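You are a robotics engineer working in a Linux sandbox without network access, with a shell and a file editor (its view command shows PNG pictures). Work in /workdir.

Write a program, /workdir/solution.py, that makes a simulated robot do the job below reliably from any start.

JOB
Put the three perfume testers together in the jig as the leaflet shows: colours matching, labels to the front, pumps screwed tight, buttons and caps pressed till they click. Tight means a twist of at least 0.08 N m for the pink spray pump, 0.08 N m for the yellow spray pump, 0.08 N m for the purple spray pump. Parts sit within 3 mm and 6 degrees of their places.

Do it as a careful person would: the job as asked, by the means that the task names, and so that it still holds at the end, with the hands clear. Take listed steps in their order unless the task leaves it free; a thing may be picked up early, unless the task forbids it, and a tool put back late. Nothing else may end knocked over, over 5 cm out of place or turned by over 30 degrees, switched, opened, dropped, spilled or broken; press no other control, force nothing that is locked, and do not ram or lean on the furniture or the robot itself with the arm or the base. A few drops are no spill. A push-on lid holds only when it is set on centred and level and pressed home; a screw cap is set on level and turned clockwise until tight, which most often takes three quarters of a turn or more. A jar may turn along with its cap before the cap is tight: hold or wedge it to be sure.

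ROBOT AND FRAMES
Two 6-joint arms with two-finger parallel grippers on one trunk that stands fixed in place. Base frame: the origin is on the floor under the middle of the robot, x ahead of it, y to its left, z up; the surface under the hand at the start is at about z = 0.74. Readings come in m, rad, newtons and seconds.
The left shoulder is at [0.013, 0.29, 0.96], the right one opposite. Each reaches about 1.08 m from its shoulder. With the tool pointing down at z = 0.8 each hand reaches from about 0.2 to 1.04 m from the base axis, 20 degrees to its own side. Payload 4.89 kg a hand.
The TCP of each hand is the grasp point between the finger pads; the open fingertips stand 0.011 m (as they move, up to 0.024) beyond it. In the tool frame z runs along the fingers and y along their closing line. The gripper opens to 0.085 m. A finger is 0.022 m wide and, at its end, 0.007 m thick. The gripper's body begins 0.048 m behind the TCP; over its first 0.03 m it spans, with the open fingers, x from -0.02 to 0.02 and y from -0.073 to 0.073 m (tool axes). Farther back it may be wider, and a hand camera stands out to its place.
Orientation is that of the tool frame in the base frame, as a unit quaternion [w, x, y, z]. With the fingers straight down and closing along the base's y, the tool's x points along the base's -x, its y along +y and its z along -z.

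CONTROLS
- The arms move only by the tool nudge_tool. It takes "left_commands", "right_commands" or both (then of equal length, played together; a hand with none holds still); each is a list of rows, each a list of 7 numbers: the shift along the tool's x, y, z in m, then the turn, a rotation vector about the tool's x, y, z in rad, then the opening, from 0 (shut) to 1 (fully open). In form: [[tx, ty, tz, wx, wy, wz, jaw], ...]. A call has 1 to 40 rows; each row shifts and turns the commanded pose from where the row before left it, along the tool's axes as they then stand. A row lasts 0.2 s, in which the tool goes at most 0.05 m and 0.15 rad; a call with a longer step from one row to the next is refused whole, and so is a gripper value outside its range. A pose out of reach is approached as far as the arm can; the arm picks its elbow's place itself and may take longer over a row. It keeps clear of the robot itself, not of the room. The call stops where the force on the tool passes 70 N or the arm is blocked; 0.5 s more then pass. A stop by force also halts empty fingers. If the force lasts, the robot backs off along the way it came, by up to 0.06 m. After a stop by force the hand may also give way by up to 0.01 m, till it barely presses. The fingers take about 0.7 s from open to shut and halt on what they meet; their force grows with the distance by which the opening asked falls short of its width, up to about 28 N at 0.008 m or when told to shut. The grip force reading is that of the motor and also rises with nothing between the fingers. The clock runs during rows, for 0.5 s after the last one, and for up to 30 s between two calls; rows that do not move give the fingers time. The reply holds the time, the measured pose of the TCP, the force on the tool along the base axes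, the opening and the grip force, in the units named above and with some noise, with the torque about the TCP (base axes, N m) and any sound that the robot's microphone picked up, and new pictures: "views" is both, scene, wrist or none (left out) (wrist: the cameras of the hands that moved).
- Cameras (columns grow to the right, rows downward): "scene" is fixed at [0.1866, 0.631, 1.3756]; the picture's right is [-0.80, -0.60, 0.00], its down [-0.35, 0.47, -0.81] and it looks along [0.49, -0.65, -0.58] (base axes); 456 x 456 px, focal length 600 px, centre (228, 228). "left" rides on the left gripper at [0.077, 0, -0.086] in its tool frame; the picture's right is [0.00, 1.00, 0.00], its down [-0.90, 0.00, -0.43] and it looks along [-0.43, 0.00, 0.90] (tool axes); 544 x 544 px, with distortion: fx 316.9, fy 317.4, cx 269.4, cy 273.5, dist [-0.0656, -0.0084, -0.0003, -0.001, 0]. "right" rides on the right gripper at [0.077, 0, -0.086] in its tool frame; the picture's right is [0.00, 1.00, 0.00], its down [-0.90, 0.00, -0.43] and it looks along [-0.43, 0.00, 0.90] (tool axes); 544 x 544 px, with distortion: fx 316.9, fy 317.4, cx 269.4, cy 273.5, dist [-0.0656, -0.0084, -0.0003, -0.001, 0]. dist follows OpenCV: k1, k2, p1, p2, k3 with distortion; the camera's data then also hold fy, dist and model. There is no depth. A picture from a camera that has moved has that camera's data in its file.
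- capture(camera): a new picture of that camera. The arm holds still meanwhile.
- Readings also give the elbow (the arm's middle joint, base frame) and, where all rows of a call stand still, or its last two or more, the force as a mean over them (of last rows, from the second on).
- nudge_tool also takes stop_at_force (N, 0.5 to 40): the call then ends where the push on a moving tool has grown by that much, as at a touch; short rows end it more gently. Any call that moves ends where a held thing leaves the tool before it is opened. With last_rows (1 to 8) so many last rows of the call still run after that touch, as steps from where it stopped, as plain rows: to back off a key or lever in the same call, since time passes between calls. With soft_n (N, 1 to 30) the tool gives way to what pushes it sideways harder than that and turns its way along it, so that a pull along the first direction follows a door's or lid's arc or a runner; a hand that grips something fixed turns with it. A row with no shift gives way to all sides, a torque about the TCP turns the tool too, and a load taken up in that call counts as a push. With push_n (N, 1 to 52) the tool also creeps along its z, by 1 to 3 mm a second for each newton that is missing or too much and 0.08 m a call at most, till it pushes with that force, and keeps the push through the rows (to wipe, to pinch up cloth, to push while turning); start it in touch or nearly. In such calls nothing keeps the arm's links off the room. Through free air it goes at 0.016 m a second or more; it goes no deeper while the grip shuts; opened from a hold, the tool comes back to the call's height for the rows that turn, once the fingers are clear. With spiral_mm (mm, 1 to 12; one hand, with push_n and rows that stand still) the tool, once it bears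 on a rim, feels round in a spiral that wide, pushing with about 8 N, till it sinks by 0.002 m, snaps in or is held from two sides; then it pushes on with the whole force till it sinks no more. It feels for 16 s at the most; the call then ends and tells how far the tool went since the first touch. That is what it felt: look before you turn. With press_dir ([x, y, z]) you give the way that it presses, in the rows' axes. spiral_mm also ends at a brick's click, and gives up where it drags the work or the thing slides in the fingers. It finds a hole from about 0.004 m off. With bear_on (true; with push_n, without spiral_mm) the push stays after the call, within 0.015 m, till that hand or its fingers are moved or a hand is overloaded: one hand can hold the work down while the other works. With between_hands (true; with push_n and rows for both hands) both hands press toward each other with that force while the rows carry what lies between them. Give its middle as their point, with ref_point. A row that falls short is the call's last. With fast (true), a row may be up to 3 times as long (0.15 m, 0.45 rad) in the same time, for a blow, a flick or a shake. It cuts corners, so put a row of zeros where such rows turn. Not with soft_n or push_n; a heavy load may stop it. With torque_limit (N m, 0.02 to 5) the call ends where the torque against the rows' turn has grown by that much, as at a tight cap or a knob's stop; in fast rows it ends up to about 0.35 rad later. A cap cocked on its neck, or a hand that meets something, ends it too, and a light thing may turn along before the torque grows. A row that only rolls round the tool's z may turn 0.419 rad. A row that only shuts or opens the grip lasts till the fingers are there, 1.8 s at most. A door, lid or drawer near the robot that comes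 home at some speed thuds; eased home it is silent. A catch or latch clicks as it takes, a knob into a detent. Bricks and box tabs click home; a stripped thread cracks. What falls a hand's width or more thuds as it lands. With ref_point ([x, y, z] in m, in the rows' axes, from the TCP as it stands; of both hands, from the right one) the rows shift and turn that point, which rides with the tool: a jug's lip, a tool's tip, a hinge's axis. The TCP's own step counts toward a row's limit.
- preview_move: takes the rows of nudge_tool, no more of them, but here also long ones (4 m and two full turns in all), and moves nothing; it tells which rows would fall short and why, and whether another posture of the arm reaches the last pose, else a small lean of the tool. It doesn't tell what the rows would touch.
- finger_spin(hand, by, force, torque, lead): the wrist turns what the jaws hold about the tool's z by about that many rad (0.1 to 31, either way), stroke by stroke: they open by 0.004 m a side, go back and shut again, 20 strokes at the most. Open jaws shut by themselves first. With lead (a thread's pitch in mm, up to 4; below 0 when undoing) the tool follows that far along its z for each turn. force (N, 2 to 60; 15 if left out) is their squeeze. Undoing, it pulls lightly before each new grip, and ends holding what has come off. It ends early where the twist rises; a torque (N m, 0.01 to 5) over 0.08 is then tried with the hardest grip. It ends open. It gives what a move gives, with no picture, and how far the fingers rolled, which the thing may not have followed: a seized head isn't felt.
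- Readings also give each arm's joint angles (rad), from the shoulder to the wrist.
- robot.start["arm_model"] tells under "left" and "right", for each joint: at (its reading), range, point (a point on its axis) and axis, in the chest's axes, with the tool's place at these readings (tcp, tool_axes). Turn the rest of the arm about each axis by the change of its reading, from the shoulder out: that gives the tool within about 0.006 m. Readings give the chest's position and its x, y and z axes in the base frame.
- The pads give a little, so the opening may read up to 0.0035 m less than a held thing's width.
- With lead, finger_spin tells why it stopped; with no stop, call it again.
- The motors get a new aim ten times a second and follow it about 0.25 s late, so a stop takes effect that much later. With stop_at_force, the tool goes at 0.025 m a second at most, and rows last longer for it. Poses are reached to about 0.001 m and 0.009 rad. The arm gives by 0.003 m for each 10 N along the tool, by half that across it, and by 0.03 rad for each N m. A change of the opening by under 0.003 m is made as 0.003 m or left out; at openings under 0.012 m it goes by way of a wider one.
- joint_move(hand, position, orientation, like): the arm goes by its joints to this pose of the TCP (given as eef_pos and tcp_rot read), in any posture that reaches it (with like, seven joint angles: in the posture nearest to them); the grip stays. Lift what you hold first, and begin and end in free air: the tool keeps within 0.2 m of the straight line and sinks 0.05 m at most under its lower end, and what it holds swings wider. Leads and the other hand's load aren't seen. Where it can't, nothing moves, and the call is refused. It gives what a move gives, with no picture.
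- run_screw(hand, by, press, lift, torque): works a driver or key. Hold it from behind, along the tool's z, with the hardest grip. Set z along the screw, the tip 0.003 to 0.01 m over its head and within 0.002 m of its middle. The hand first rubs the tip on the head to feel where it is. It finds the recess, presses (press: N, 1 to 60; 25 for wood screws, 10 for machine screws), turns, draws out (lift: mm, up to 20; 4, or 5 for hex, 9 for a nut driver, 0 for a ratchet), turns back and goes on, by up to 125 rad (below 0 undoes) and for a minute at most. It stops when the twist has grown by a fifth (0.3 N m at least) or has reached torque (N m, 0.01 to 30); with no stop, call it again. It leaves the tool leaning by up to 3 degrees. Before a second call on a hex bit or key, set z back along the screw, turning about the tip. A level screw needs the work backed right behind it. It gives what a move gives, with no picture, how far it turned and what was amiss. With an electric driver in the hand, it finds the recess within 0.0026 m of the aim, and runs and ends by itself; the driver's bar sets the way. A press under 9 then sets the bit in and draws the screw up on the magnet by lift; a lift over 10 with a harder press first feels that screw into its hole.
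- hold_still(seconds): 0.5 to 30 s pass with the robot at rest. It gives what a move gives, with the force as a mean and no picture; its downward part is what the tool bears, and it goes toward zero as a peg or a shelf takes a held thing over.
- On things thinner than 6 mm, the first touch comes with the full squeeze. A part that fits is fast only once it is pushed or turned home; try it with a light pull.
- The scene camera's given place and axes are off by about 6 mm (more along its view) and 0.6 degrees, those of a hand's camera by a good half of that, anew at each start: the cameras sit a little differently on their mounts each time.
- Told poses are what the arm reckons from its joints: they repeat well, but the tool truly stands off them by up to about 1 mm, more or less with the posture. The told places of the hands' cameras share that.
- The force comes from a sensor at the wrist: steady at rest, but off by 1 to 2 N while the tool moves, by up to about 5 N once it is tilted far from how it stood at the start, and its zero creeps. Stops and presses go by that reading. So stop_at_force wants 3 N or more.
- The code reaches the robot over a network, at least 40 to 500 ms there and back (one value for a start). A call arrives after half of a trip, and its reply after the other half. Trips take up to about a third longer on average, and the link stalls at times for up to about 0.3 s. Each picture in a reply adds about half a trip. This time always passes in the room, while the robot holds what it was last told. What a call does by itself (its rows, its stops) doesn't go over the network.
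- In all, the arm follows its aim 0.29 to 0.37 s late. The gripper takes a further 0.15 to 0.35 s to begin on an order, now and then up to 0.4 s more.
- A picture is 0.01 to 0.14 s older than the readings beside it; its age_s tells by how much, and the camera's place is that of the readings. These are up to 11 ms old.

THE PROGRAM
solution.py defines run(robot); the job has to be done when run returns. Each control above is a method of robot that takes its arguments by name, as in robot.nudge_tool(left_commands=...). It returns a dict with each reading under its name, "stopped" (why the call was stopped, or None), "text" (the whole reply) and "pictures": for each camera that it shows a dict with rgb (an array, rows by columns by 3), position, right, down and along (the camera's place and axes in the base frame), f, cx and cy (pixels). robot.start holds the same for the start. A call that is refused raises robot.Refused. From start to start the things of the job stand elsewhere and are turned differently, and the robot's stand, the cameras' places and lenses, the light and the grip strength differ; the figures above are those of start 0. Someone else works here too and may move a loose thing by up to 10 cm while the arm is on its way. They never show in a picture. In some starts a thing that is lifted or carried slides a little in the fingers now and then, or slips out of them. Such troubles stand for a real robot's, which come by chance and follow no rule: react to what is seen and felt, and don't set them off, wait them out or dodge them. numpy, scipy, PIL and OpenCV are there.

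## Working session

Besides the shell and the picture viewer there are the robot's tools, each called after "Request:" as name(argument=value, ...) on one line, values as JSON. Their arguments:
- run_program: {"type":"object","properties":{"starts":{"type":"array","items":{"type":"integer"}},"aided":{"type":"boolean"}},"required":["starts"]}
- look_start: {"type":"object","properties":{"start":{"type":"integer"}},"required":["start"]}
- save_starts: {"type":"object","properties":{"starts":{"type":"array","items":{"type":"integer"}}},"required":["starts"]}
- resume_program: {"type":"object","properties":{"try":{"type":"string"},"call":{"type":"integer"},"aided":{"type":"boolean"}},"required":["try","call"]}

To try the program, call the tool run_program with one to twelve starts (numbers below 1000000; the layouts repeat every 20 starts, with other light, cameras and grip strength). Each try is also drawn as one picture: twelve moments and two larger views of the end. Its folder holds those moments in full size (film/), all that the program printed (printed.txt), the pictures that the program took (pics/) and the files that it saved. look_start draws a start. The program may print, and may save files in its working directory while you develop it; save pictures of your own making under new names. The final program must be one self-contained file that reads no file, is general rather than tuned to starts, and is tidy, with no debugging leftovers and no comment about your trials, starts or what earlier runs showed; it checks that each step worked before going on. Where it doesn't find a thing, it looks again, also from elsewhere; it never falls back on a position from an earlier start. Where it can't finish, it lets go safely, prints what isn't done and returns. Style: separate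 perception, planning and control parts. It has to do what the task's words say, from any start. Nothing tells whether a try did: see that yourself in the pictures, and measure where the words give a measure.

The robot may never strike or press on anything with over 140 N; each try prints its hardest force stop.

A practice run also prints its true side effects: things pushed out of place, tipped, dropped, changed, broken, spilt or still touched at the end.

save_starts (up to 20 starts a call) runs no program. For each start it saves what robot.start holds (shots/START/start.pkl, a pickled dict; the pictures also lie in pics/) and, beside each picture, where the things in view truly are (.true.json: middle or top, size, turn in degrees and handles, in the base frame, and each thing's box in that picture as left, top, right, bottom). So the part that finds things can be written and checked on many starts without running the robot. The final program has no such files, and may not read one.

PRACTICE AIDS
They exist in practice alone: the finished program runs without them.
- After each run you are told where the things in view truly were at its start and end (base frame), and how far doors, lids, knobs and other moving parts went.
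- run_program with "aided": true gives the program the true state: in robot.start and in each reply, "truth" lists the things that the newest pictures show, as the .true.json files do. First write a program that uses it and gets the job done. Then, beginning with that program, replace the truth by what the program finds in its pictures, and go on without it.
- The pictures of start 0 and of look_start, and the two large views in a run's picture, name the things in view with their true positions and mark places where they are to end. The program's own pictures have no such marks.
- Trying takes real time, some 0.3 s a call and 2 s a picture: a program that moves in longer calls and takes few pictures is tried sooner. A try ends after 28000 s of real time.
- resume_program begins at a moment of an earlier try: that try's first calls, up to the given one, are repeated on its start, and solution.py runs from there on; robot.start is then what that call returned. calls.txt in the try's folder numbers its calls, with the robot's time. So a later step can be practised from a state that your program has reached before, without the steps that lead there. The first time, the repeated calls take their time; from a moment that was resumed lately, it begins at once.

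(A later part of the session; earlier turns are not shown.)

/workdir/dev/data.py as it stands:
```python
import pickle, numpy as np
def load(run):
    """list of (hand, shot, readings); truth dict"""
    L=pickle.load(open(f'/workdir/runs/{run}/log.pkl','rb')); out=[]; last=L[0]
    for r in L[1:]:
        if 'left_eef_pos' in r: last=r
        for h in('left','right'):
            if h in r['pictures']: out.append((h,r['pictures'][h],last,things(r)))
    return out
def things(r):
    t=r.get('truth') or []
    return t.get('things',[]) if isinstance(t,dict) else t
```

```bash
cd /workdir; cat src/40_control.py src/50_job.py; cat dev/trace.py
```

```text
# ---------------------------------------------------------------------------
# Control
# ---------------------------------------------------------------------------

class Setback(Exception):
    """A step did not work out; it may be tried again."""


class Arm:
    """Moves one arm by stances, and takes the pictures of its camera."""

    def __init__(self, robot, hand):
        self.robot, self.hand, self.camera = robot, hand, Camera()
        self.reply = robot.start
        self.opening = self.gap
        self.aim = self.stance = None
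        self._take_measured()

    @property
    def gap(self):
        return self.reply[f"{self.hand}_finger_gap"]

    @property
    def tool(self):
        w, x, y, z = self.reply[f"{self.hand}_tcp_rot"]
        return Pose(np.array(self.reply[f"{self.hand}_eef_pos"]), Rotation.from_quat([x, y, z, w]).as_matrix())

    def _take_measured(self):
        """Goes on from the measured pose, after the arm has left the commanded one."""
        self.aim = self.tool
        axes = self.aim.R
        self.stance = unwound(self.hand, np.r_[
            self.aim.p, heading(axes[:, 1]) - np.pi / 2, np.arctan2(axes[2, 0], -axes[2, 2])])

    def _row_to(self, pose):
        step = self.aim.inverse() @ pose
        self.aim = pose
        return [*map(float, step.p), *map(float, turn_vector(step.R)), min(float(self.opening) / OPEN, 1.0)]

    def _send(self, rows, **options):
        for first in range(0, len(rows), 40):
            self.reply = self.robot.nudge_tool(**{f"{self.hand}_commands": rows[first:first + 40]}, **options)
            if self.reply["stopped"]:
                self._take_measured()
                return False
        return True

    def move(self, path, step=0.035, rest=1, **options):
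        """Goes through stances; False if it was stopped on the way."""
        rows = []
        for goal in np.atleast_2d(path):
            change = goal - self.stance
            count = int(np.ceil(max(norm(change[:3]) / step, norm(change[3:]) / 0.12)))
            rows += [self._row_to(tool_pose(stance))
                     for stance in np.linspace(self.stance, goal, count + 1)[1:]]
            self.stance = goal
        rows += [self._row_to(tool_pose(self.stance)) for _ in range(max(rest, not rows))]
        if not self._send(rows, **options):
            return False
        miss = self.tool.p - self.aim.p
        twist = turn_vector(self.tool.R @ self.aim.R.T)
        if norm(miss) > 0.012 or norm(twist) > 0.06:
            self._take_measured()
            return False
        self.aim = self.aim.moved((0.9 if norm(miss) > 0.0015 else 0.4) * miss, 0.4 * twist)
        return True

    def go(self, path, **options):
        if not self.move(path, **options):
            raise Setback(f"the {self.hand} arm was held up")

    def settle(self, stance, within):
        """Goes to a stance and corrects until the TCP is that close to it sideways."""
        for _ in range(7):
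            self.go(stance)
            if norm((self.tool.p - stance[:3])[:2]) < within:
                break

    def press(self, stance, force):
        """Creeps toward a stance until something pushes back; True if something did."""
        return not self.move(stance, step=0.02, rest=0, stop_at_force=force)

    def set_opening(self, opening):
        self.opening = opening
        self._send([self._row_to(self.aim)])
        return self.gap

    def feel_in(self, force):
        """Feels round for the hole under a held part, and pushes it down into it."""
        self._send([self._row_to(self.aim)] * 5, push_n=force, spiral_mm=4,
                   press_dir=[float(value) for value in -self.aim.R[2]])
        self._take_measured()

    def spin(self, angle, **options):
        """Turns what is between the fingers; gives how far they rolled."""
        self.reply = self.robot.finger_spin(hand=self.hand, by=angle, **options)
        self.opening = self.gap
        self._take_measured()
        return abs(self.reply.get("fingers rolled", 0.0))

    def heard_click(self):
        return any(sound in str(self.reply.get("heard")) for sound in ("snap", "click"))

    def look(self):
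        shot = self.robot.capture(camera=self.hand)["pictures"][self.hand]
        self.camera.learn_mount(self.tool, shot)
        return Picture(shot, self.camera, self.gap)


# ---------------------------------------------------------------------------
# The job
# ---------------------------------------------------------------------------

SURVEY = {"left": [(0.56, 0.1), (0.8, 0.14), (0.82, 0.42), (0.55, 0.4)],
          "right": [(0.56, -0.1), (0.8, -0.14), (0.8, -0.34), (0.55, -0.34)]}
SURVEY_HEIGHT = 1.04  # the fingers clear the leaflet
PARKED = {hand: np.array([0.45, 0.48 * SIDE[hand], SURVEY_HEIGHT, 0.0, 0.0]) for hand in HANDS}
TIGHT = 0.13  # N m; the job asks for 0.08
ATTEMPTS = 8


class Job:
    def __init__(self, robot):
        self.world = World()
        self.planner = Planner(self.world)
        self.arms = {hand: Arm(robot, hand) for hand in HANDS}
        self.active = None  # the arm that is out over the table
        self.pictures = []  # the latest ones, for as long as nothing has moved
        self.held = self.hold = None  # the part in the active hand, and its pose in the tool

    # ---- moving about

    def park(self, arm):
        self.travel(arm, PARKED[arm.hand], OPEN)
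        self.active = None

    def use(self, hand):
        arm = self.arms[hand]
        if self.active not in (None, arm):
            self.park(self.active)
        self.active = arm
        return arm

    def travel(self, arm, goal, opening=None, rest=1):
        """Goes to a stance by a free route, with what the hand holds."""
        without, load = (), None
        if self.held:
            without = (self.held,)
            load = self.hold(np.concatenate(
                [box(s.half_x + s.radius, s.half_y + s.radius, s.low, s.high) for s in self.held.kind.solids]))
        path = self.planner.route(arm.hand, arm.stance, goal, max(arm.gap, opening or 0), without, load)
        if path is None:
            raise Setback(f"no free way for the {arm.hand} arm")
        if opening is not None and abs(opening - arm.opening) > 0.001:
            if path[0][2] > arm.stance[2]:
                arm.go(path[0], rest=0)
            arm.opening, rest = opening, max(rest, 3)
        arm.go(path, rest=rest)

    def look_from(self, hand, stance):
        arm = self.use(hand)
        self.travel(arm, stance, OPEN, rest=2)
        self.pictures = self.pictures[-11:] + [arm.look()]
        return self.pictures[-1]

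    def look_at(self, point, side, slant):
        view = self.planner.look(point, side, slant)
        return view and self.look_from(*view)

    # ---- finding the things

    def survey(self, shift=(0.0, 0.0)):
        """Pictures of the whole table from above."""
        self.pictures = []
        for hand in HANDS:
            for x, y in SURVEY[hand]:
                self.look_from(hand, np.array([x + shift[0], y + shift[1], SURVEY_HEIGHT, 0.0, 0.0]))
        return self.pictures

    def find_fixtures(self):
        for shift in ((0, 0), (-0.07, 0.04), (-0.03, -0.05)):
            pictures = self.survey(shift)
            for fixture in (JIG, BLOCK, LEAFLET):
                pose = self.world.fixtures.get(fixture) or find_fixture(pictures, fixture)
                if pose:
                    self.world.fixtures[fixture] = pose
            if len(self.world.fixtures) == 3:
                return
        raise Setback("the jig, the pump block and the leaflet were not all found")

    def calibrate_cameras(self):
        survey, jigs = list(self.pictures), []
        for hand in reversed(HANDS):
            arm, jig = self.use(hand), self.world.fixtures[JIG]
            pictures = [picture for picture in survey if picture.camera is arm.camera]
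            for ahead, aside, height, roll in ((0.02, 0.08, 0.87, 0.0), (0.02, -0.08, 0.87, 0.0), (0.0, 0.0, 0.88, 1.4),
                                               (0.0, 0.0, 0.9, 2.7), (0.0, 0.0, 0.9, -2.7), (0.0, 0.0, 0.88, -1.4)):
                place = jig(np.array([ahead, aside, height - TABLE]))
                stance = np.r_[place, roll and bearing(hand, place) + roll, 0.0]
                if self.planner.clearance(hand, stance[None], OPEN)[0] > 0.025:
                    pictures.append(self.look_from(hand, stance))
            jig = calibrate(arm.camera, pictures, jig)
            if agreement(pictures, JIG.pieces, JIG.colour, jig)[1] < 0.6:
                raise Setback(f"the {hand} camera's pictures of the jig don't agree")
            arm.camera.calibrated = True
            jigs.append(jig)
        self.world.fixtures[JIG] = upright(*(jigs[0].p + jigs[1].p) / 2, (jigs[0].yaw + jigs[1].yaw) / 2)
        for picture in survey:
            picture.refresh()
        self.pictures = survey

    def find_missing(self, pictures):
        """Looks in the pictures for the parts whose places aren't known."""
        for part in self.world.parts:
            if part.pose is None:
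                found = sightings(pictures, part, self.world)
                part.pose, part.oriented = found[0][1] if found else None, False

    def search(self, part):
        for shift in ((0, 0), (-0.07, 0.04), (-0.03, -0.05)):
            if part.pose is None:
                self.find_missing(self.survey(shift))
        if part.pose is None:
            raise Setback("it was not found")

    def lose(self, part, reason):
        """Forgets a part's place, after a first look round for where it has got to."""
        place, part.pose, self.pictures = part.middle(), None, []
        for side in (np.pi, np.pi / 2):
            self.look_at(np.r_[place[:2], TABLE + 0.08], side, 0.2)
        self.find_missing(self.pictures)
        raise Setback(reason)

    def orient(self, part):
        """Looks round a part until it is seen where its label, or its open end, is."""
        if part.kind is BOTTLE:
            tried = np.zeros(4)
            while not part.oriented:
                pose, signs = turned_to_label(self.pictures, self.world, part)
                if pose:
                    part.pose, part.oriented = pose, True
                    break
                sides = part.pose.yaw + np.pi + np.arange(4) * np.pi / 2
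                quarter = (3 * abs(signs) + 0.3 * np.cos(sides) + 10 * tried).argmin()
                if tried[quarter]:
                    self.lose(part, "its label was not seen")
                tried[quarter] = 1
                self.look_again(part, sides[quarter], 0.75)
        elif part.kind is not PUMP and abs(part.pose.axis[2]) < 0.7 and not part.oriented:
            for side in heading(part.pose.axis) + np.array([0, np.pi]):
                self.look_again(part, side, 0.8)
            ways = (part.pose, end_over_end(part, part.pose))
            relief = [end_relief(self.pictures[-2:], self.world, part, pose) for pose in ways]
            note("relief", part, relief)
            part.pose = ways[np.argmax([0.25 if value is None else value for value in relief])]
        part.oriented = True

    def look_again(self, part, side, slant):
        picture = self.look_at(part.middle(), side, slant)
        if picture:
            pose = track([picture], part, part.pose)
            if pose is None or norm(part.middle(pose) - part.middle()) > 0.006:
                self.lose(part, "it is no longer where it was")

    # ---- picking up

    def regrasp(self, part, grasp):
        """The same grasp, on the part as it has now been seen."""
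        yaw = grasp.stance[3]
        if abs(part.pose.axis[2]) < 0.7:
            yaw += wrap(heading(part.pose.axis) - yaw, np.pi)
        elif part.kind is BOTTLE:
            yaw += wrap(part.pose.yaw - yaw, np.pi / 2)
        return self.planner.grasp_stances(part, part.pose, yaw, grasp.stance[4])

    def pick(self, part, grasp):
        arm = self.use(grasp.hand)
        planned = part.middle()
        self.travel(arm, raised(grasp.stance, HOVER), grasp.opening, rest=2)
        for still in range(2):
            picture = arm.look()
            pose = track([picture], part, part.pose)
            note("hover", part, pose, picture)
            if (pose is None or norm(part.middle(pose) - planned) > 0.008
                    or still and norm(part.middle(pose) - part.middle()) > 0.002):
                self.lose(part, "it is no longer where it was")
            part.pose = pose
            stance = self.regrasp(part, grasp)
            arm.settle(raised(stance, HOVER), 0.0008)
        if arm.press(stance, 6):
            arm.go(raised(arm.stance, HOVER))
            self.lose(part, "the fingers met something")
        arm.settle(stance, 0.001)
        picture = arm.look()
        pose = track([picture], part, part.pose)
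        note("last", part, pose, picture)
        if pose is None or norm(part.middle(pose) - part.middle()) > 0.003:
            arm.go(raised(stance, HOVER))
            self.lose(part, "it is not between the fingers")
        if abs(arm.set_opening(0.0) - part.kind.width) > 0.003:
            arm.set_opening(grasp.opening)
            arm.go(raised(stance, HOVER))
            self.lose(part, "the fingers did not close on it")
        hold = arm.tool.inverse() @ part.pose
        self.held, self.hold = part, hold.moved(-(hold(part.kind.grip * Z))[1] * Y)
        note("shut", part, self.hold, arm.look())
        self.pictures = []
        arm.go(raised(stance, HOVER + (0.02 if part.kind is PUMP else 0.0)), step=0.015)
        self.check_hold(arm)

    def check_hold(self, arm):
        """Makes sure that the part is still in the hand, and takes note of a slide."""
        part, picture = self.held, arm.look()
        if arm.gap < part.kind.width - 0.005:
            part.pose, self.held = arm.tool @ self.hold, None
            self.lose(part, "it slipped from the fingers")
        hold = in_hand(picture, part, self.hold)
        note("held", part, self.hold, hold, picture)
        return picture

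    def release(self, arm):
        part = self.held
        part.pose, self.held = arm.tool @ self.hold, None
        arm.set_opening(part.kind.width + RELEASE)

    def set_down(self, arm):
        """Puts the held part on a free spot of the table."""
        part = self.held
        for stance, rest in self.planner.rests(arm.hand, part, self.hold, arm.tool.p):
            if self.planner.direct_grasp(part, rest):
                break
        else:
            raise Setback("there is no place to set it down")
        self.travel(arm, raised(stance, HOVER))
        self.check_hold(arm)
        arm.press(raised(stance, -0.006), 3)
        self.release(arm)
        part.pose = rest
        arm.go(raised(arm.stance, HOVER))

    # ---- putting together

    def sight(self, picture, part):
        """Where a part has to go, going by what it is to sit on."""
        seat = self.world.pocket(part.tester, part.kind.seat)
        if part.kind is BOTTLE:
            return seat
        base = self.world.part(KINDS[KINDS.index(part.kind) - 1], part.tester)
        pose = track([picture], base, base.pose, reaches=(5, 3, 2))
        note("sight", part, pose and (pose.p - seat.p), picture)
        if pose and norm((pose.p - seat.p)[:2]) < 0.003:
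            return upright(*pose.p[:2], seat.p[2], seat.yaw)
        return seat

    def height_over(self, arm, seat):
        return arm.tool(self.hold.p)[2] - seat.p[2]

    def bring_over(self, arm, part):
        """Brings the held part exactly over its tester; gives its seat and the stance there."""
        seat = self.world.pocket(part.tester, part.kind.seat)
        stance, cost = self.planner.fitting(arm.hand, part, self.hold, seat)
        if not np.isfinite(cost):
            raise Setback("it can't be fitted as it is held")
        self.travel(arm, raised(stance, part.kind.entry + SIGHTING), rest=2)
        seat = self.sight(self.check_hold(arm), part)
        stance = self.planner.stances_for(arm.hand, self.hold, seat.p, stance[3])[0]
        arm.settle(raised(stance, part.kind.entry + 0.005), 0.0004 if part.kind is BUTTON else 0.0007)
        return seat, stance

    def insert(self, arm, part):
        for _ in range(3):
            seat, stance = self.bring_over(arm, part)
            clicks = part.kind in (BUTTON, CAP)
            arm.press(raised(stance, -0.008), 5)
            note("touch", part, self.height_over(arm, seat), arm.reply.get("heard"))
            if clicks and not arm.heard_click():
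                if part.kind is CAP and self.height_over(arm, seat) < 0.008:
                    arm.press(raised(stance, -0.014), 16)
                else:
                    arm.feel_in(16 if part.kind is CAP else 9)
                note("push", part, self.height_over(arm, seat), arm.reply.get("heard"))
            if arm.heard_click() if clicks else self.height_over(arm, seat) < (0.008 if part.kind is PUMP else 0.004):
                self.release(arm)
                part.pose = seat
                return
            arm.go(raised(stance, part.kind.entry + SIGHTING), step=0.015)
        raise Setback("it would not go in")

    def screw(self, arm, part):
        """Turns a pump that sits on its bottle's neck until it is tight."""
        loose = part.pose.moved(0.004 * Z)
        stance = self.planner.grasp_stances(part, loose, np.array(arm.stance[3]), np.array(0.0))
        arm.settle(stance, 0.0008)
        rolled = 0.0
        for _ in range(3):
            rolled += arm.spin(20, force=20, torque=TIGHT, lead=2)
            note("spin", part, rolled, arm.reply["stopped"], arm.tool.p - stance[:3])
            if "torque" in str(arm.reply["stopped"]):
                return
        raise Setback("it did not come tight")

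    def assemble(self, part):
        self.search(part)
        self.orient(part)
        grasp = self.planner.grasp(part)
        if grasp is None:
            self.lose(part, "no grasp reaches it")
        note("grasp", part, grasp.hand, grasp.stance, grasp.opening, grasp.rest)
        self.pick(part, grasp)
        arm = self.active
        if grasp.rest:
            return self.set_down(arm)
        self.insert(arm, part)
        if part.kind is PUMP:
            self.screw(arm, part)
        arm.go(raised(arm.stance, 0.06), step=0.02, rest=2)
        note("done", part, arm.look())
        part.fitted = True

    def let_go(self):
        if self.held:
            self.set_down(self.active)

    def run(self):
        try:
            for hand in HANDS:
                arm = self.arms[hand]
                arm.go([raised(arm.stance, max(SURVEY_HEIGHT - arm.stance[2], 0))])
            self.park(self.arms["right"])
            self.find_fixtures()
            self.calibrate_cameras()
            self.find_missing(self.pictures)
            note("survey", self.world)
            for bottle in self.world.parts[:3]:
                if bottle.pose:
                    pose, _ = turned_to_label(self.pictures, self.world, bottle)
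                    bottle.pose, bottle.oriented = pose or bottle.pose, bool(pose)
            for part in self.world.parts:
                for _ in range(ATTEMPTS):
                    try:
                        self.assemble(part)
                    except Setback as setback:
                        print(f"{part}: {setback}")
                        self.let_go()
                    if part.fitted:
                        break
                else:
                    break
            self.park(self.active)
        except Setback as setback:
            print(f"Stopping: {setback}")
        undone = [str(part) for part in self.world.parts if not part.fitted]
        print("Not done: " + ", ".join(undone) if undone else "All three testers are together.")


def run(robot):
    Job(robot).run()


# ======== development only ========
import pickle, traceback, builtins, time as _time
np.set_printoptions(precision=4, suppress=True, linewidth=200)
_LOG=[]; _NOTES=[]; _S={'n':0,'t':0,'truth':[],'job':None}
def _out(*a):
    with open('out.txt','a') as f: builtins.print(f"[{_S['n']} {_S['t']:.0f}s]",*a,file=f)
def print(*a):
    _out('>>',*a); builtins.print(*a)
def _things(r):
    t=r.get('truth') or []
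    return t.get('things',[]) if isinstance(t,dict) else t
_COLS={'rose':'pink','mimosa':'yellow','violet':'purple','spray':'white'}
def _true(part,pose,T=None):
    T=[t for t in (T or _S['truth']) if t['name'].endswith(part.kind.name) and _COLS.get(t['name'].split()[0],t['name'].split()[0])==part.colour]
    if not T or pose is None: return 'no truth'
    lo=min(s.low for s in part.kind.solids); hi=max(s.high for s in part.kind.solids); c=pose((lo+hi)/2*Z)
    t=min(T,key=lambda t:norm(c-t['centre']))
    s=f"err {((c-t['centre'])*1000).round(1)} tilt {np.degrees(np.arccos(np.clip(pose.axis[2],-1,1))):.0f}/{t['tilt']}"
    if part.kind is BOTTLE: s+=f" dyaw {wrap(np.degrees(pose.yaw)-t['yaw']-90,360):.0f}"
    elif t['tilt']>45: s+=f" dyaw {wrap(np.degrees(heading(pose.axis))-t['yaw'],360):.0f}"
    return s
def note(what,*a):
    if what=='survey':
        W=a[0]; T=[t for e in _LOG if e['call']=='capture' for t in _things(e['reply'])]
        for f,p in W.fixtures.items(): _out(f.name,p.p,round(p.yaw,4))
        for h,arm in _S['job'].arms.items(): _out('seat',h,arm.camera.seat.p*1000,turn_vector(arm.camera.seat.R)*1000)
        for p in W.parts: _out('  ',p,p.pose and p.pose.p.round(3),_true(p,p.pose,T))
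        _NOTES.append((_S['n'],what,{f.name:(p.p,p.R) for f,p in W.fixtures.items()},{h:(arm.camera.seat.p,arm.camera.seat.R,arm.camera.table_tint) for h,arm in _S['job'].arms.items()}))
        return
    part=a[0]; o=[]; pic=a[-1] if isinstance(a[-1],Picture) else None
    for x in a[1:]:
        if isinstance(x,Picture): continue
        if isinstance(x,Pose):
            if what in('held','shut'): o.append(f"[{(x.p*1000).round(1)} {np.degrees(np.arctan2(x.axis[0],-x.axis[2])):.1f} {_true(part,pic.tool@x)}]")
            else: o.append(_true(part,x))
        else: o.append(round(x,4) if isinstance(x,float) else x)
    if what=='done': o.append(_true(part,part.pose))
    _out(what,part.tester,part.kind.name,*o)
    _NOTES.append((_S['n'],what,part.kind.name,part.tester,part.pose and (part.pose.p,part.pose.R),[(x.p,x.R) for x in a[1:] if isinstance(x,Pose)]))
class _Spy:
    def __init__(s,robot): s._r=robot; s.start=robot.start; s.Refused=robot.Refused
    def __getattr__(s,name):
        def call(**k):
            r=getattr(s._r,name)(**k); _S['n']+=1; _S['t']=r.get('time_s',_S['t'])
            if _things(r): _S['truth']=_things(r)
            _LOG.append({'n':_S['n'],'call':name,'args':k,'reply':{q:(v if q!='pictures' else {h:{a:b for a,b in p.items() if a!='rgb'} for h,p in v.items()}) for q,v in r.items()}})
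            extra=[l for l in r['text'].split('\n') if l and not l.startswith(('left_','right_','chest','time_s','left joints','right joints','stopped in row','fingers rolled','strokes','stops so far'))]
            if name!='capture' and extra and extra!=['heard: snap']: _out('   !',name,[e[:200] for e in extra])
            elif r.get('stopped') and 'as was asked' not in r['stopped']: _out('   !',name,r['stopped'])
            return r
        return call
def run(robot):
    t0=_time.process_time()
    try:
        _S['job']=Job(_Spy(robot)); _S['job'].run()
    except Exception: _out(traceback.format_exc()); builtins.print('CRASH')
    _out('cpu',round(_time.process_time()-t0))
    pickle.dump({'log':_LOG,'notes':_NOTES,'mounts':{h:(a.camera.mount.p,a.camera.mount.R) for h,a in _S['job'].arms.items()}},open('trace.pkl','wb'))

_sight=Job.sight
def _off(self,picture,part):
    seat=_sight(self,picture,part)
    if OFFSET and part.tester=='pink' and part.kind in (BUTTON,CAP):
        a=np.random.default_rng(_S['n']).uniform(0,6.28); seat=seat.moved(OFFSET*np.array([np.cos(a),np.sin(a),0])); _out('offset on purpose',round(a,2))
    return seat
Job.sight=_off
OFFSET=0.0022
```

```bash
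cd /workdir; cat dev/lib.py; ls runs | tail -20; ls runs/011_start1
```

```text
import sys,glob,os; sys.path[:0]=['/workdir/dev','/workdir']
for f in sorted(glob.glob('/workdir/src/*.py')): exec(compile(open(f).read(),f,'exec'))
from data import *; from mont import mont
np.set_printoptions(precision=4, suppress=True, linewidth=170)
def q2R(q): return Rotation.from_quat([q[1],q[2],q[3],q[0]]).as_matrix()
def pics(run):
    cams={}; out=[]
    for h,p,r,T in load(run):
        cams.setdefault(h,Camera()).learn_mount(Pose(np.array(r[h+'_eef_pos']),q2R(r[h+'_tcp_rot'])),p)
        P=Picture(p,cams[h],r[h+'_finger_gap']); P.hand=h; P.raw=p['rgb']; P.truth=T; out.append(P)
    return out
COL={'table':(60,30,0),'white':(255,255,255),'wood':(0,80,140),'yellow':(0,255,255),'pink':(60,60,255),'purple':(255,0,150)}
def classes(P):
    im=sum(likeness(c,P.rgb)[...,None]*np.array(v) for c,v in COL.items())
    im[P.clear<1]=(0,90,0); return np.clip(im,0,255).astype(np.uint8)
class Trace:
    def __init__(s,run):
        s.run=run; d=pickle.load(open(f'/workdir/runs/{run}/trace.pkl','rb')); s.log={e['n']:e for e in d['log']}; s.notes=d['notes']
        s.cams={h:Camera() for h in HANDS}; s.fix={}
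        for h in HANDS: s.cams[h].mount=Pose(*d['mounts'][h]) if 'mounts' in d else s.mount0(h)
        for n in s.notes:
            if n[1]=='survey':
                s.survey_n=n[0]; s.fix={f:Pose(*n[2][f.name]) for f in (JIG,BLOCK,LEAFLET) if f.name in n[2]}
                for h,(p,R,t) in n[3].items(): c=s.cams[h]; c.seat=Pose(p,R); c.table_tint=t; c.calibrated=True
        s.shots=[n for n,e in s.log.items() if e['call']=='capture']
        fs=sorted((f for f in glob.glob(f'/workdir/runs/{run}/pics/*.png') if '/000_' not in f),key=lambda f:int(os.path.basename(f).split('_')[0])); s.files=dict(zip(s.shots,fs))
    def mount0(s,h):
        n=[n for n,e in s.log.items() if e['call']=='capture' and e['args']['camera']==h][0]; r=s.log[n-1]['reply']
        return Pose(np.array(r[h+'_eef_pos']),q2R(r[h+'_tcp_rot'])).inverse()@told_pose(s.log[n]['reply']['pictures'][h])
    def pic(s,n):
        e=s.log[n]; h=e['args']['camera']; m=n
        while 'left_eef_pos' not in s.log[m]['reply']: m-=1
        r=s.log[m]['reply']; shot=dict(e['reply']['pictures'][h])
        f=s.files[n]
        shot['rgb']=cv2.imread(f)[...,::-1].copy()
        P=Picture(shot,s.cams[h],r[h+'_finger_gap']); P.hand=h; P.raw=shot['rgb']; P.truth=things(e['reply']); P.n=n
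        return P
    def recal(s):
        cal=[s.pic(n) for n in s.shots if n<=s.survey_n]; js=[]
        for h in HANDS:
            c=s.cams[h]; c.seat=Pose(np.zeros(3),np.eye(3)); c.calibrated=False; V=[p for p in cal if p.hand==h]; [p.refresh() for p in V]
            js.append(calibrate(c,V,s.fix[JIG])); c.calibrated=True
        s.fix[JIG]=upright(*(js[0].p+js[1].p)/2,(js[0].yaw+js[1].yaw)/2); return s
    def world(s):
        W=World(); W.fixtures=dict(s.fix); return W
KIND={k.name:k for k in KINDS}
def crop(P,pieces,col,pose,S=60,z=3,cls=False,txt=''):
    c=P.project(pose(pieces[0].vertices.mean(0))); im=cv2.getRectSubPix(classes(P) if cls else P.raw[...,::-1].copy(),(2*S+1,2*S+1),(float(c[0]),float(c[1])))
    im=cv2.resize(im,None,fx=z,fy=z,interpolation=cv2.INTER_CUBIC)
    for pc in pieces:
        e=find_edges(P,pc,col,pose,3)
        for u,s,f,o in zip(P.project(e.points),e.seen,e.found,e.offsets):
            cv2.circle(im,tuple(int(round(x)) for x in (u-c+S+.5)*z-.5),1,(0,255,0) if f and abs(o)<1.5 else (0,0,255) if s else (255,0,0),-1)
    cv2.putText(im,str(txt),(3,14),0,.5,(255,255,255))
    return im
009_start5
009_start6
009_start7
009_start8
009_start9
010_start0
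010_start1
010_start3
011_start1
011_start10
011_start11
011_start12
011_start2
011_start3
011_start4
011_start5
011_start6
011_start7
011_start8
011_start9
calls.txt
film
film.png
out.txt
pics
printed.txt
solution.py
trace.pkl
```

```bash
cd /workdir; cut -c1-220 runs/011_start3/out.txt | head -150
```

```text
[47 103s] jig [0.6007 0.1001 0.74  ] 0.0004
[47 103s] pump block [ 0.6795 -0.1643  0.74  ] -0.1784
[47 103s] leaflet [0.9085 0.0493 0.74  ] -0.1534
[47 103s] seat left [1.6002 1.9925 3.3414] [ 3.7739 -4.2988  0.9036]
[47 103s] seat right [ 2.4786 -0.4134 -2.406 ] [-2.4011 -1.0478  1.8619]
[47 103s]    bottle of the pink tester [0.742 0.358 0.74 ] err [1.6 1.5 0. ] tilt 0/0 dyaw -180
[47 103s]    bottle of the yellow tester [0.73  0.019 0.74 ] err [1.7 0.4 0. ] tilt 0/0 dyaw 88
[47 103s]    bottle of the purple tester [0.525 0.275 0.74 ] err [1.9 1.3 0. ] tilt 0/0 dyaw -91
[47 103s]    pump of the pink tester [ 0.679 -0.162  0.802] err [ 1.  -0.2  0. ] tilt 0/0
[47 103s]    pump of the yellow tester [ 0.668 -0.219  0.802] err [ 0.5 -0.2  0. ] tilt 0/0
[47 103s]    pump of the purple tester [ 0.69  -0.105  0.802] err [ 0.5 -0.   0. ] tilt 0/0
[47 103s]    button of the pink tester [ 0.532 -0.07   0.74 ] err [ 0.8 -0.   0. ] tilt 0/0
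[47 103s]    button of the yellow tester [ 0.646 -0.027  0.74 ] err [0.9 0.2 0. ] tilt 0/0
[47 103s]    button of the purple tester [ 0.5  -0.19  0.74] err [ 0.8 -1.   0. ] tilt 0/0
[47 103s]    cap of the pink tester [0.535 0.37  0.756] err [1.6 1.1 0.5] tilt 90/90 dyaw 180
[47 103s]    cap of the yellow tester [0.555 0.436 0.756] err [1.5 1.6 0.5] tilt 90/90 dyaw -180
[47 103s]    cap of the purple tester [0.71  0.259 0.756] err [2.3 1.1 0.5] tilt 90/90 dyaw -180
[49 110s] grasp pink bottle left [0.7416 0.3575 0.792  1.1524 0.    ] 0.06 None
[51 117s] hover pink bottle err [1.4 1.8 0. ] tilt 0/0 dyaw 1
[53 119s] hover pink bottle err [1.5 1.6 0. ] tilt 0/0 dyaw 0
[57 125s] last pink bottle err [1.4 2.1 0. ] tilt 0/0 dyaw 1
[59 128s] shut pink bottle [[ 0.4  0.1 52.2] -0.2 err [ 1.3  1.9 -0. ] tilt 0/0 dyaw 0]
[61 130s] held pink bottle [[ 0.4  0.1 52.2] -0.2 err [ 1.5  1.4 -0.4] tilt 1/1 dyaw 0] [[-0.5 -0.1 52.7] -0.0 err [ 2.   2.1 -0.9] tilt 0/1 dyaw 0]
[63 136s] held pink bottle [[ 0.4  0.1 52.2] -0.2 err [ 1.  -0.6  0.4] tilt 0/0 dyaw 0] [[-0.5 -0.1 52.7] -0.1 err [ 0.8 -1.4 -0.1] tilt 0/0 dyaw 0]
[65 140s] touch pink bottle -0.0001 None
[68 144s] done pink bottle err [0.6 0.1 0. ] tilt 0/0 dyaw 0
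[68 144s] grasp yellow bottle right [0.7297 0.0194 0.792  0.7882 0.    ] 0.06 None
[71 154s] hover yellow bottle err [0.6 0.2 0. ] tilt 0/0 dyaw -1
[73 155s] hover yellow bottle err [0.5 0.4 0. ] tilt 0/0 dyaw -1
[77 161s] last yellow bottle err [0.7 0.5 0. ] tilt 0/0 dyaw -1
[79 164s] shut yellow bottle [[ 0.2 -0.  52.1] 0.1 err [ 0.4  0.2 -0.1] tilt 0/0 dyaw -1]
[81 166s] held yellow bottle [[ 0.2 -0.  52.1] 0.1 err [ 0.3 -0.1 -0.4] tilt 0/0 dyaw -1] [[-0.3 -0.  51.2] 0.5 err [0.4 0.1 0.5] tilt 0/0 dyaw -1]
[83 169s] held yellow bottle [[ 0.2 -0.  52.1] 0.1 err [-0.6 -0.  -0.8] tilt 0/0 dyaw -1] [[-0.7  0.1 52.3] 0.2 err [-0.7  0.8 -0.9] tilt 0/0 dyaw -1]
[85 173s] touch yellow bottle 0.0001 None
[88 177s] done yellow bottle err [0.7 0.1 0. ] tilt 0/0 dyaw -1
[95 197s] grasp purple bottle left [0.5249 0.2753 0.792  0.6355 0.    ] 0.06 None
[97 202s] hover purple bottle err [1.9 1.4 0. ] tilt 0/0 dyaw 1
[99 204s] hover purple bottle err [1.6 1.6 0. ] tilt 0/0 dyaw 1
[103 210s] last purple bottle err [2.  1.6 0. ] tilt 0/0 dyaw 1
[105 212s] shut purple bottle [[ 0.3  0.  51.8] 0.0 err [1.6 1.8 0.3] tilt 0/0 dyaw 1]
[107 214s] held purple bottle [[ 0.3  0.  51.8] 0.0 err [2.4 1.8 0.1] tilt 0/0 dyaw 1] [[-0.5  0.1 52.9] 0.1 err [ 3.   2.3 -1. ] tilt 0/0 dyaw 1]
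[109 220s] held purple bottle [[ 0.3  0.  51.8] 0.0 err [ 0.6 -0.2  0.8] tilt 0/0 dyaw 1] [[ 1.4 -0.  52.6] -1.3 err [0.6 0.  0. ] tilt 2/0 dyaw 1]
[116 230s] touch purple bottle 0.0001 None
[119 234s] done purple bottle err [0.7 0.1 0. ] tilt 0/0 dyaw 1
[119 234s] grasp pink pump right [ 0.679  -0.1622  0.8285  0.2864  0.    ] 0.045 None
[122 242s] hover pink pump err [0.8 0.1 0. ] tilt 0/0
[125 246s] hover pink pump err [0.7 0.3 0. ] tilt 0/0
[129 251s] last pink pump err [0.8 0.3 0. ] tilt 0/0
[131 254s] shut pink pump [[ 0.3 -0.  26.8] -0.0 err [ 0. -0. -0.] tilt 0/0]
[133 256s] held pink pump [[ 0.3 -0.  26.8] -0.0 err [ 0.2 -0.3  0.2] tilt 0/0] [[ 0.3 -0.2 26.7] 0.4 err [ 0.3 -0.4  0.3] tilt 0/0]
[135 260s] held pink pump [[ 0.3 -0.  26.8] -0.0 err [ 0.1  0.2 -0.5] tilt 0/0] [[ 0.3 -0.1 26.7] 0.8 err [ 0.3  0.3 -0.3] tilt 1/0]
[135 260s] sight pink pump [-0.0003  0.0003 -0.061 ]
[138 267s] touch pink pump 0.0038 None
[141 332s]    ! finger_spin ['stopped: the twist at the wrist rose to the torque asked for']
[141 332s] spin pink pump 12.689 the twist at the wrist rose to the torque asked for [-0.0002 -0.0006 -0.0038]
[143 334s] done pink pump err [0.3 0.4 0. ] tilt 0/0
[143 334s] grasp yellow pump right [ 0.6685 -0.2192  0.8285  0.0158  0.    ] 0.045 None
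[145 338s] hover yellow pump err [0.3 0.1 0. ] tilt 0/0
[148 341s] hover yellow pump err [ 0.5 -0.2  0. ] tilt 0/0
[152 347s] last yellow pump err [0.4 0.3 0. ] tilt 0/0
[154 350s] shut yellow pump [[ 0.2  0.  27. ] 0.0 err [ 0.3 -0.2  0.2] tilt 0/0]
[156 352s] held yellow pump [[ 0.2  0.  27. ] 0.0 err [ 0.8 -0.3 -0.5] tilt 0/0] [[ 0.4 -0.2 27.3] -0.6 err [ 0.5 -0.4 -0.8] tilt 1/0]
[158 356s] held yellow pump [[ 0.2  0.  27. ] 0.0 err [ 0.5  0.4 -0.2] tilt 0/0] [[ 0.3 -0.2 27.4] -0.6 err [ 0.4  0.2 -0.6] tilt 1/0]
[158 356s] sight yellow pump [-0.0003 -0.0003 -0.061 ]
[160 362s] touch yellow pump 0.004 None
[163 426s]    ! finger_spin ['stopped: the twist at the wrist rose to the torque asked for']
[163 426s] spin yellow pump 12.514 the twist at the wrist rose to the torque asked for [-0.001   0.0002 -0.0022]
[165 428s] done yellow pump err [ 0.4 -0.2  0. ] tilt 0/0
[165 428s] grasp purple pump right [ 0.6895 -0.105   0.8285  0.3528  0.    ] 0.045 None
[167 431s] hover purple pump err [0.6 0.4 0. ] tilt 0/0
[170 434s] hover purple pump err [0.5 0.2 0. ] tilt 0/0
[174 440s] last purple pump err [0.4 0.3 0. ] tilt 0/0
[176 443s] shut purple pump [[ 0.2 -0.  26.6] -0.3 err [ 0.7 -0.2 -0.1] tilt 0/0]
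[178 445s] held purple pump [[ 0.2 -0.  26.6] -0.3 err [ 0.4  0.8 -0.1] tilt 0/0] [[ 0.4 -0.1 26.7] -0.2 err [ 0.3  0.6 -0.2] tilt 0/0]
[180 448s] held purple pump [[ 0.2 -0.  26.6] -0.3 err [0.6 0.5 0.1] tilt 0/0] [[ 0.4 -0.1 26.8] -0.7 err [ 0.4  0.3 -0.1] tilt 0/0]
[180 448s] sight purple pump [-0.0004 -0.0002 -0.061 ]
[182 454s] touch purple pump 0.004 None
[185 517s]    ! finger_spin ['stopped: the twist at the wrist rose to the torque asked for']
[185 517s] spin purple pump 12.514 the twist at the wrist rose to the torque asked for [-0.0003  0.0005 -0.0017]
[187 519s] done purple pump err [ 0.3 -0.1  0. ] tilt 0/0
[187 519s] grasp pink button right [ 0.5318 -0.07    0.7665  0.5214  0.    ] 0.035 None
[189 522s] hover pink button err [0.2 0.6 0. ] tilt 0/0
[191 524s] hover pink button err [0.2 0.5 0. ] tilt 0/0
[195 529s] last pink button err [0.5 0.4 0. ] tilt 0/0
[197 531s] shut pink button [[-0.4  0.  26.7] 0.0 err [0.2 0.4 0.1] tilt 0/0]
[199 534s] held pink button [[-0.4  0.  26.7] 0.0 err [0.1 0.2 0.3] tilt 0/0] [[-0.7 -0.2 26.7] 0.1 err [0.4 0.1 0.4] tilt 0/0]
[201 537s] held pink button [[-0.4  0.  26.7] 0.0 err [-0.5 -0.1  0.1] tilt 0/0] [[-0.5 -0.2 26.4] 0.0 err [-0.3 -0.1  0.5] tilt 0/0]
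[201 537s] sight pink button [-0.0006 -0.0002 -0.02  ]
[201 537s] offset on purpose 6.22
[207 545s] touch pink button 0.0053 None
[208 548s]    ! nudge_tool ['the right tool went since the first touch: [-0.0006, 0.0004, -0.0052]', 'heard: snap']
[208 548s] push pink button 0.0001 snap
[211 552s] done pink button err [ 2.2 -0.2  0. ] tilt 0/0
[211 552s] grasp yellow button right [ 0.6459 -0.0268  0.7665  2.3083  0.    ] 0.035 None
[213 557s] hover yellow button err [-0.9  0.4  0. ] tilt 0/0
[215 558s] hover yellow button err [-1.   0.3  0. ] tilt 0/0
[219 564s] last yellow button err [-0.9  0.2  0. ] tilt 0/0
[221 566s] shut yellow button [[-0.5 -0.  26.5] 0.3 err [-0.6 -0.1  0.1] tilt 0/0]
[223 569s] held yellow button [[-0.5 -0.  26.5] 0.3 err [-0.6 -0.2 -0.5] tilt 0/0] [[ 0.7 -0.2 24.7] -0.4 err [ 0.3 -0.9  1.4] tilt 1/0]
[225 574s] held yellow button [[-0.5 -0.  26.5] 0.3 err [ 0.9 -0.1 -0.2] tilt 0/0] [[-0.7 -0.2 27. ] 0.6 err [ 1.2 -0.1 -0.7] tilt 0/0]
[225 574s] sight yellow button [ 0.0001 -0.0004 -0.02  ]
[227 577s] touch yellow button 0.0002 snap
[230 581s] done yellow button err [ 0.7 -0.4  0. ] tilt 0/0
[230 581s] grasp purple button right [ 0.4998 -0.19    0.7665  0.3007  0.    ] 0.035 None
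[232 585s] hover purple button err [ 0.8 -0.4  0. ] tilt 0/0
[234 587s] hover purple button err [ 0.8 -0.3  0. ] tilt 0/0
[238 592s] last purple button err [ 0.7 -0.2  0. ] tilt 0/0
[240 595s] shut purple button [[ 0.   0.  26.2] 0.0 err [ 0.9  0.5 -0. ] tilt 0/0]
[242 597s] held purple button [[ 0.   0.  26.2] 0.0 err [ 0.5 -0.4 -0.1] tilt 0/0] [[-0.2 -0.1 26.4] 0.1 err [ 0.8 -0.5 -0.3] tilt 0/0]
[244 600s] held purple button [[ 0.   0.  26.2] 0.0 err [ 0.8  0.6 -0.2] tilt 0/0] [[-0.4 -0.1 26.7] 0.2 err [ 1.2  0.7 -0.7] tilt 0/0]
[244 600s] sight purple button [-0.0003 -0.0002 -0.02  ]
[249 607s] touch purple button 0.0003 snap
[252 611s] done purple button err [ 0.4 -0.1  0. ] tilt 0/0
[257 629s] relief pink cap [np.float64(0.8420719671249389), np.float64(0.15797459363937383)]
[257 629s] grasp pink cap left [ 0.5694  0.3636  0.7685 -0.1798  0.79  ] 0.053 None
[259 633s] hover pink cap err [2.2 0.1 0.5] tilt 90/90 dyaw 179
[261 634s] hover pink cap err [2.2 0.4 0.5] tilt 90/90 dyaw 179
[265 640s] last pink cap err [2.5 0.3 0.5] tilt 90/90 dyaw 179
[267 643s] shut pink cap [[15.4 -0.1 33.1] -44.5 err [ 3.2  0.3 -0.7] tilt 90/90 dyaw 73]
[269 645s] held pink cap [[15.4 -0.1 33.1] -44.5 err [ 3.2  0.1 -0.8] tilt 90/90 dyaw 84] [[15.3  0.1 34.8] -44.7 err [ 2.1  0.5 -2.2] tilt 90/90 dyaw 84]
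[271 650s] held pink cap [[15.4 -0.1 33.1] -44.5 err [0.5 1.2 2. ] tilt 0/0] [[15.7 -0.1 34.1] -44.9 err [1.1 1.  1.2] tilt 0/0]
[271 650s] sight pink cap [0.0015 0.0007 0.02  ]
[271 650s] offset on purpose 4.91
[273 654s] touch pink cap 0.0201 None
[274 671s]    ! nudge_tool ['the left tool went since the first touch: [-0.0012, -0.0011, 0.0007]']
[274 671s] push pink cap 0.0208 None
[277 675s] held pink cap [[15.4 -0.1 33.1] -44.5 err [-0.1  0.6  1.6] tilt 0/0] [[15.6 -0.1 33.9] -44.4 err [0.3 0.4 0.9] tilt 0/0]
[277 675s] sight pink cap [ 0.0014 -0.      0.02  ]
[277 675s] offset on purpose 3.22
[279 679s] touch pink cap 0.0184 None
[280 682s]    ! nudge_tool ['the left tool went since the first touch: [-0.0002, 0.0002, -0.0148]', 'heard: snap']
[280 682s] push pink cap 0.0023 snap
[283 685s] done pink cap err [-0.2 -0.1 -0.5] tilt 0/0
[287 697s] relief yellow cap [np.float64(0.7619125247001649), np.float64(0.14137326359748836)]
[287 697s] grasp yellow cap left [0.5408 0.4675 0.7685 1.9908 0.79  ] 0.053 None
[289 700s] hover yellow cap err [0.2 3.2 0.5] tilt 90/90 dyaw -180
[291 702s] hover yellow cap err [0.3 2.7 0.5] tilt 90/90 dyaw -180
[295 708s] last yellow cap err [-0.2  3.   0.5] tilt 90/90 dyaw -180
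[297 710s] shut yellow cap [[15.6 -0.1 33.4] -44.5 err [0.7 2.4 0.3] tilt 90/90 dyaw -90]
[299 713s] held yellow cap [[15.6 -0.1 33.4] -44.5 err [0.2 3.5 0.1] tilt 90/90 dyaw -91] [[15.  -0.2 35.3] -44.8 err [ 0.7  2.7 -1.8] tilt 90/90 dyaw -91]
[301 719s] held yellow cap [[15.6 -0.1 33.4] -44.5 err [-0.5  0.5  1.8] tilt 0/0] [[15.2 -0.2 35. ] -45.2 err [1.1 0.4 0.9] tilt 1/0]
[301 719s] sight yellow cap [0.0013 0.0001 0.02  ]
[303 723s] touch yellow cap 0.0167 None
[304 726s]    ! nudge_tool ['the left tool went since the first touch: [-0.0007, 0.0002, -0.0151]', 'heard: snap']
[304 726s] push yellow cap 0.0019 snap
[307 730s] done yellow cap err [ 1.9  0.1 -0.5] tilt 0/0
[309 734s] relief purple cap [np.float64(0.8535880875587463), None]
[309 734s] grasp purple cap left [ 0.7358  0.2566  0.7674 -0.1036  0.    ] 0.053 err [-67.5  44.    0.5] tilt 90/90 dyaw -174
[311 736s] hover purple cap err [2.5 0.8 0.5] tilt 90/90 dyaw -180
[313 738s] hover purple cap err [2.5 0.8 0.5] tilt 90/90 dyaw -180
```

View /workdir/start0/pics/000_scene.png

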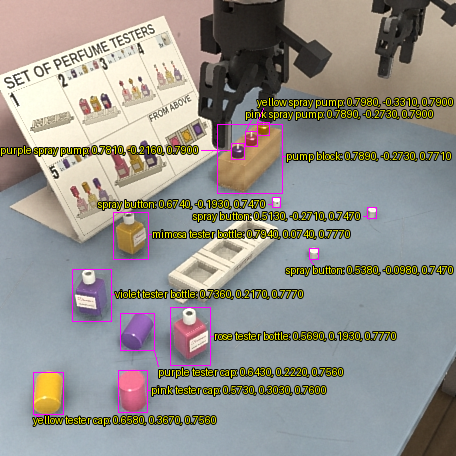

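```bash
cd /workdir; for s in 1 2 4; do echo == $s; grep -n -B6 -A8 "left the tool" runs/011_start$s/out.txt | cut -c1-240 | head -40; done; echo; grep -h ">>" runs/011_start*/out.txt | cut -c1-160
```

```text
== 1
17-[47 91s]    cap of the purple tester [0.833 0.013 0.756] err [0.8 0.4 0.5] tilt 90/90 dyaw 179
18-[47 91s] grasp pink bottle left [ 0.773   0.1927  0.792  -1.4439  0.    ] 0.06 None
19-[49 98s] hover pink bottle err [1.  0.8 0. ] tilt 0/0 dyaw -1
20-[51 99s] hover pink bottle err [1.2 1.1 0. ] tilt 0/0 dyaw -0
21-[55 104s] last pink bottle err [1.2 0.4 0. ] tilt 0/0 dyaw 0
22-[57 107s] shut pink bottle [[-0.   0.1 51.8] -0.1 err [0.3 1.3 0. ] tilt 0/0 dyaw 0]
23:[58 109s]    ! nudge_tool stopped in row 5 (left hand): the held thing left the tool; the commanded pose is now the measured one
24-[58 109s] >> bottle of the pink tester: the left arm was held up
25-[64 119s] >> Stopping: it slipped from the fingers
26-[64 119s] >> Not done: bottle of the pink tester, bottle of the yellow tester, bottle of the purple tester, pump of the pink tester, pump of the yellow tester, pump of the purple tester, button of the pink tester, button of the yellow te
27-[64 119s] cpu 5
== 2
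117-[256 538s] done purple button err [0.3 0.8 0. ] tilt 0/0
118-[256 538s] grasp pink cap left [ 0.5649  0.2872  0.7769 -0.0586  0.    ] 0.053 None
119-[259 545s] hover pink cap err [ 2.4 -0.3  0.5] tilt 0/0
120-[261 546s] hover pink cap err [ 2.6 -0.5  0.5] tilt 0/0
121-[266 552s] last pink cap err [ 2.7 -0.4  0.5] tilt 0/0
122-[268 554s] shut pink cap [[-0.1  0.  36.6] 0.1 err [ 2.6  0.2 -0.4] tilt 0/0]
123:[269 556s]    ! nudge_tool stopped in row 5 (left hand): the held thing left the tool; the commanded pose is now the measured one
124-[269 556s] >> cap of the pink tester: the left arm was held up
125-[275 563s] >> Stopping: it slipped from the fingers
126-[275 563s] >> Not done: cap of the pink tester, cap of the yellow tester, cap of the purple tester
127-[275 563s] cpu 7
== 4
35-[89 162s] done yellow bottle err [-0.1 -0.8  0. ] tilt 0/0 dyaw 0
36-[89 162s] grasp purple bottle right [ 0.6542 -0.0539  0.792   1.1568  0.    ] 0.06 None
37-[92 171s] hover purple bottle err [-0.3  0.6  0. ] tilt 0/0 dyaw 1
38-[94 173s] hover purple bottle err [-0.3  0.5  0. ] tilt 0/0 dyaw 1
39-[98 178s] last purple bottle err [0.  0.5 0. ] tilt 0/0 dyaw 0
40-[100 181s] shut purple bottle [[-0.3  0.3 52.1] 0.1 err [-0.5  0.6  0. ] tilt 0/0 dyaw 1]
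41:[101 183s]    ! nudge_tool stopped in row 5 (right hand): the held thing left the tool; the commanded pose is now the measured one
42-[101 183s] >> bottle of the purple tester: the right arm was held up
43-[107 192s] >> Stopping: it slipped from the fingers
44-[107 192s] >> Not done: bottle of the purple tester, pump of the pink tester, pump of the yellow tester, pump of the purple tester, button of the pink tester, button of the yellow tester, button of the purple tester, cap of the pink test
45-[107 192s] cpu 6

[58 109s] >> bottle of the pink tester: the left arm was held up
[64 119s] >> Stopping: it slipped from the fingers
[64 119s] >> Not done: bottle of the pink tester, bottle of the yellow tester, bottle of the purple tester, pump of the pink tester, pump of the yellow tester, 
[82 142s] >> bottle of the pink tester: it would not go in
[378 787s] >> All three testers are together.
[128 258s] >> bottle of the purple tester: it would not go in
[160 304s] >> bottle of the purple tester: it would not go in
[406 919s] >> All three testers are together.
[55 116s] >> bottle of the pink tester: it is no longer where it was
[373 852s] >> All three testers are together.
[269 556s] >> cap of the pink tester: the left arm was held up
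[275 563s] >> Stopping: it slipped from the fingers
[275 563s] >> Not done: cap of the pink tester, cap of the yellow tester, cap of the purple tester
[353 819s] >> All three testers are together.
[101 183s] >> bottle of the purple tester: the right arm was held up
[107 192s] >> Stopping: it slipped from the fingers
[107 192s] >> Not done: bottle of the purple tester, pump of the pink tester, pump of the yellow tester, pump of the purple tester, button of the pink tester, b
[72 128s] >> bottle of the yellow tester: its label was not seen
[332 667s] >> All three testers are together.
[321 814s] >> All three testers are together.
[77 152s] >> bottle of the yellow tester: it is no longer where it was
[324 724s] >> All three testers are together.
[333 727s] >> All three testers are together.
[76 147s] >> bottle of the pink tester: it would not go in
[388 851s] >> All three testers are together.
```

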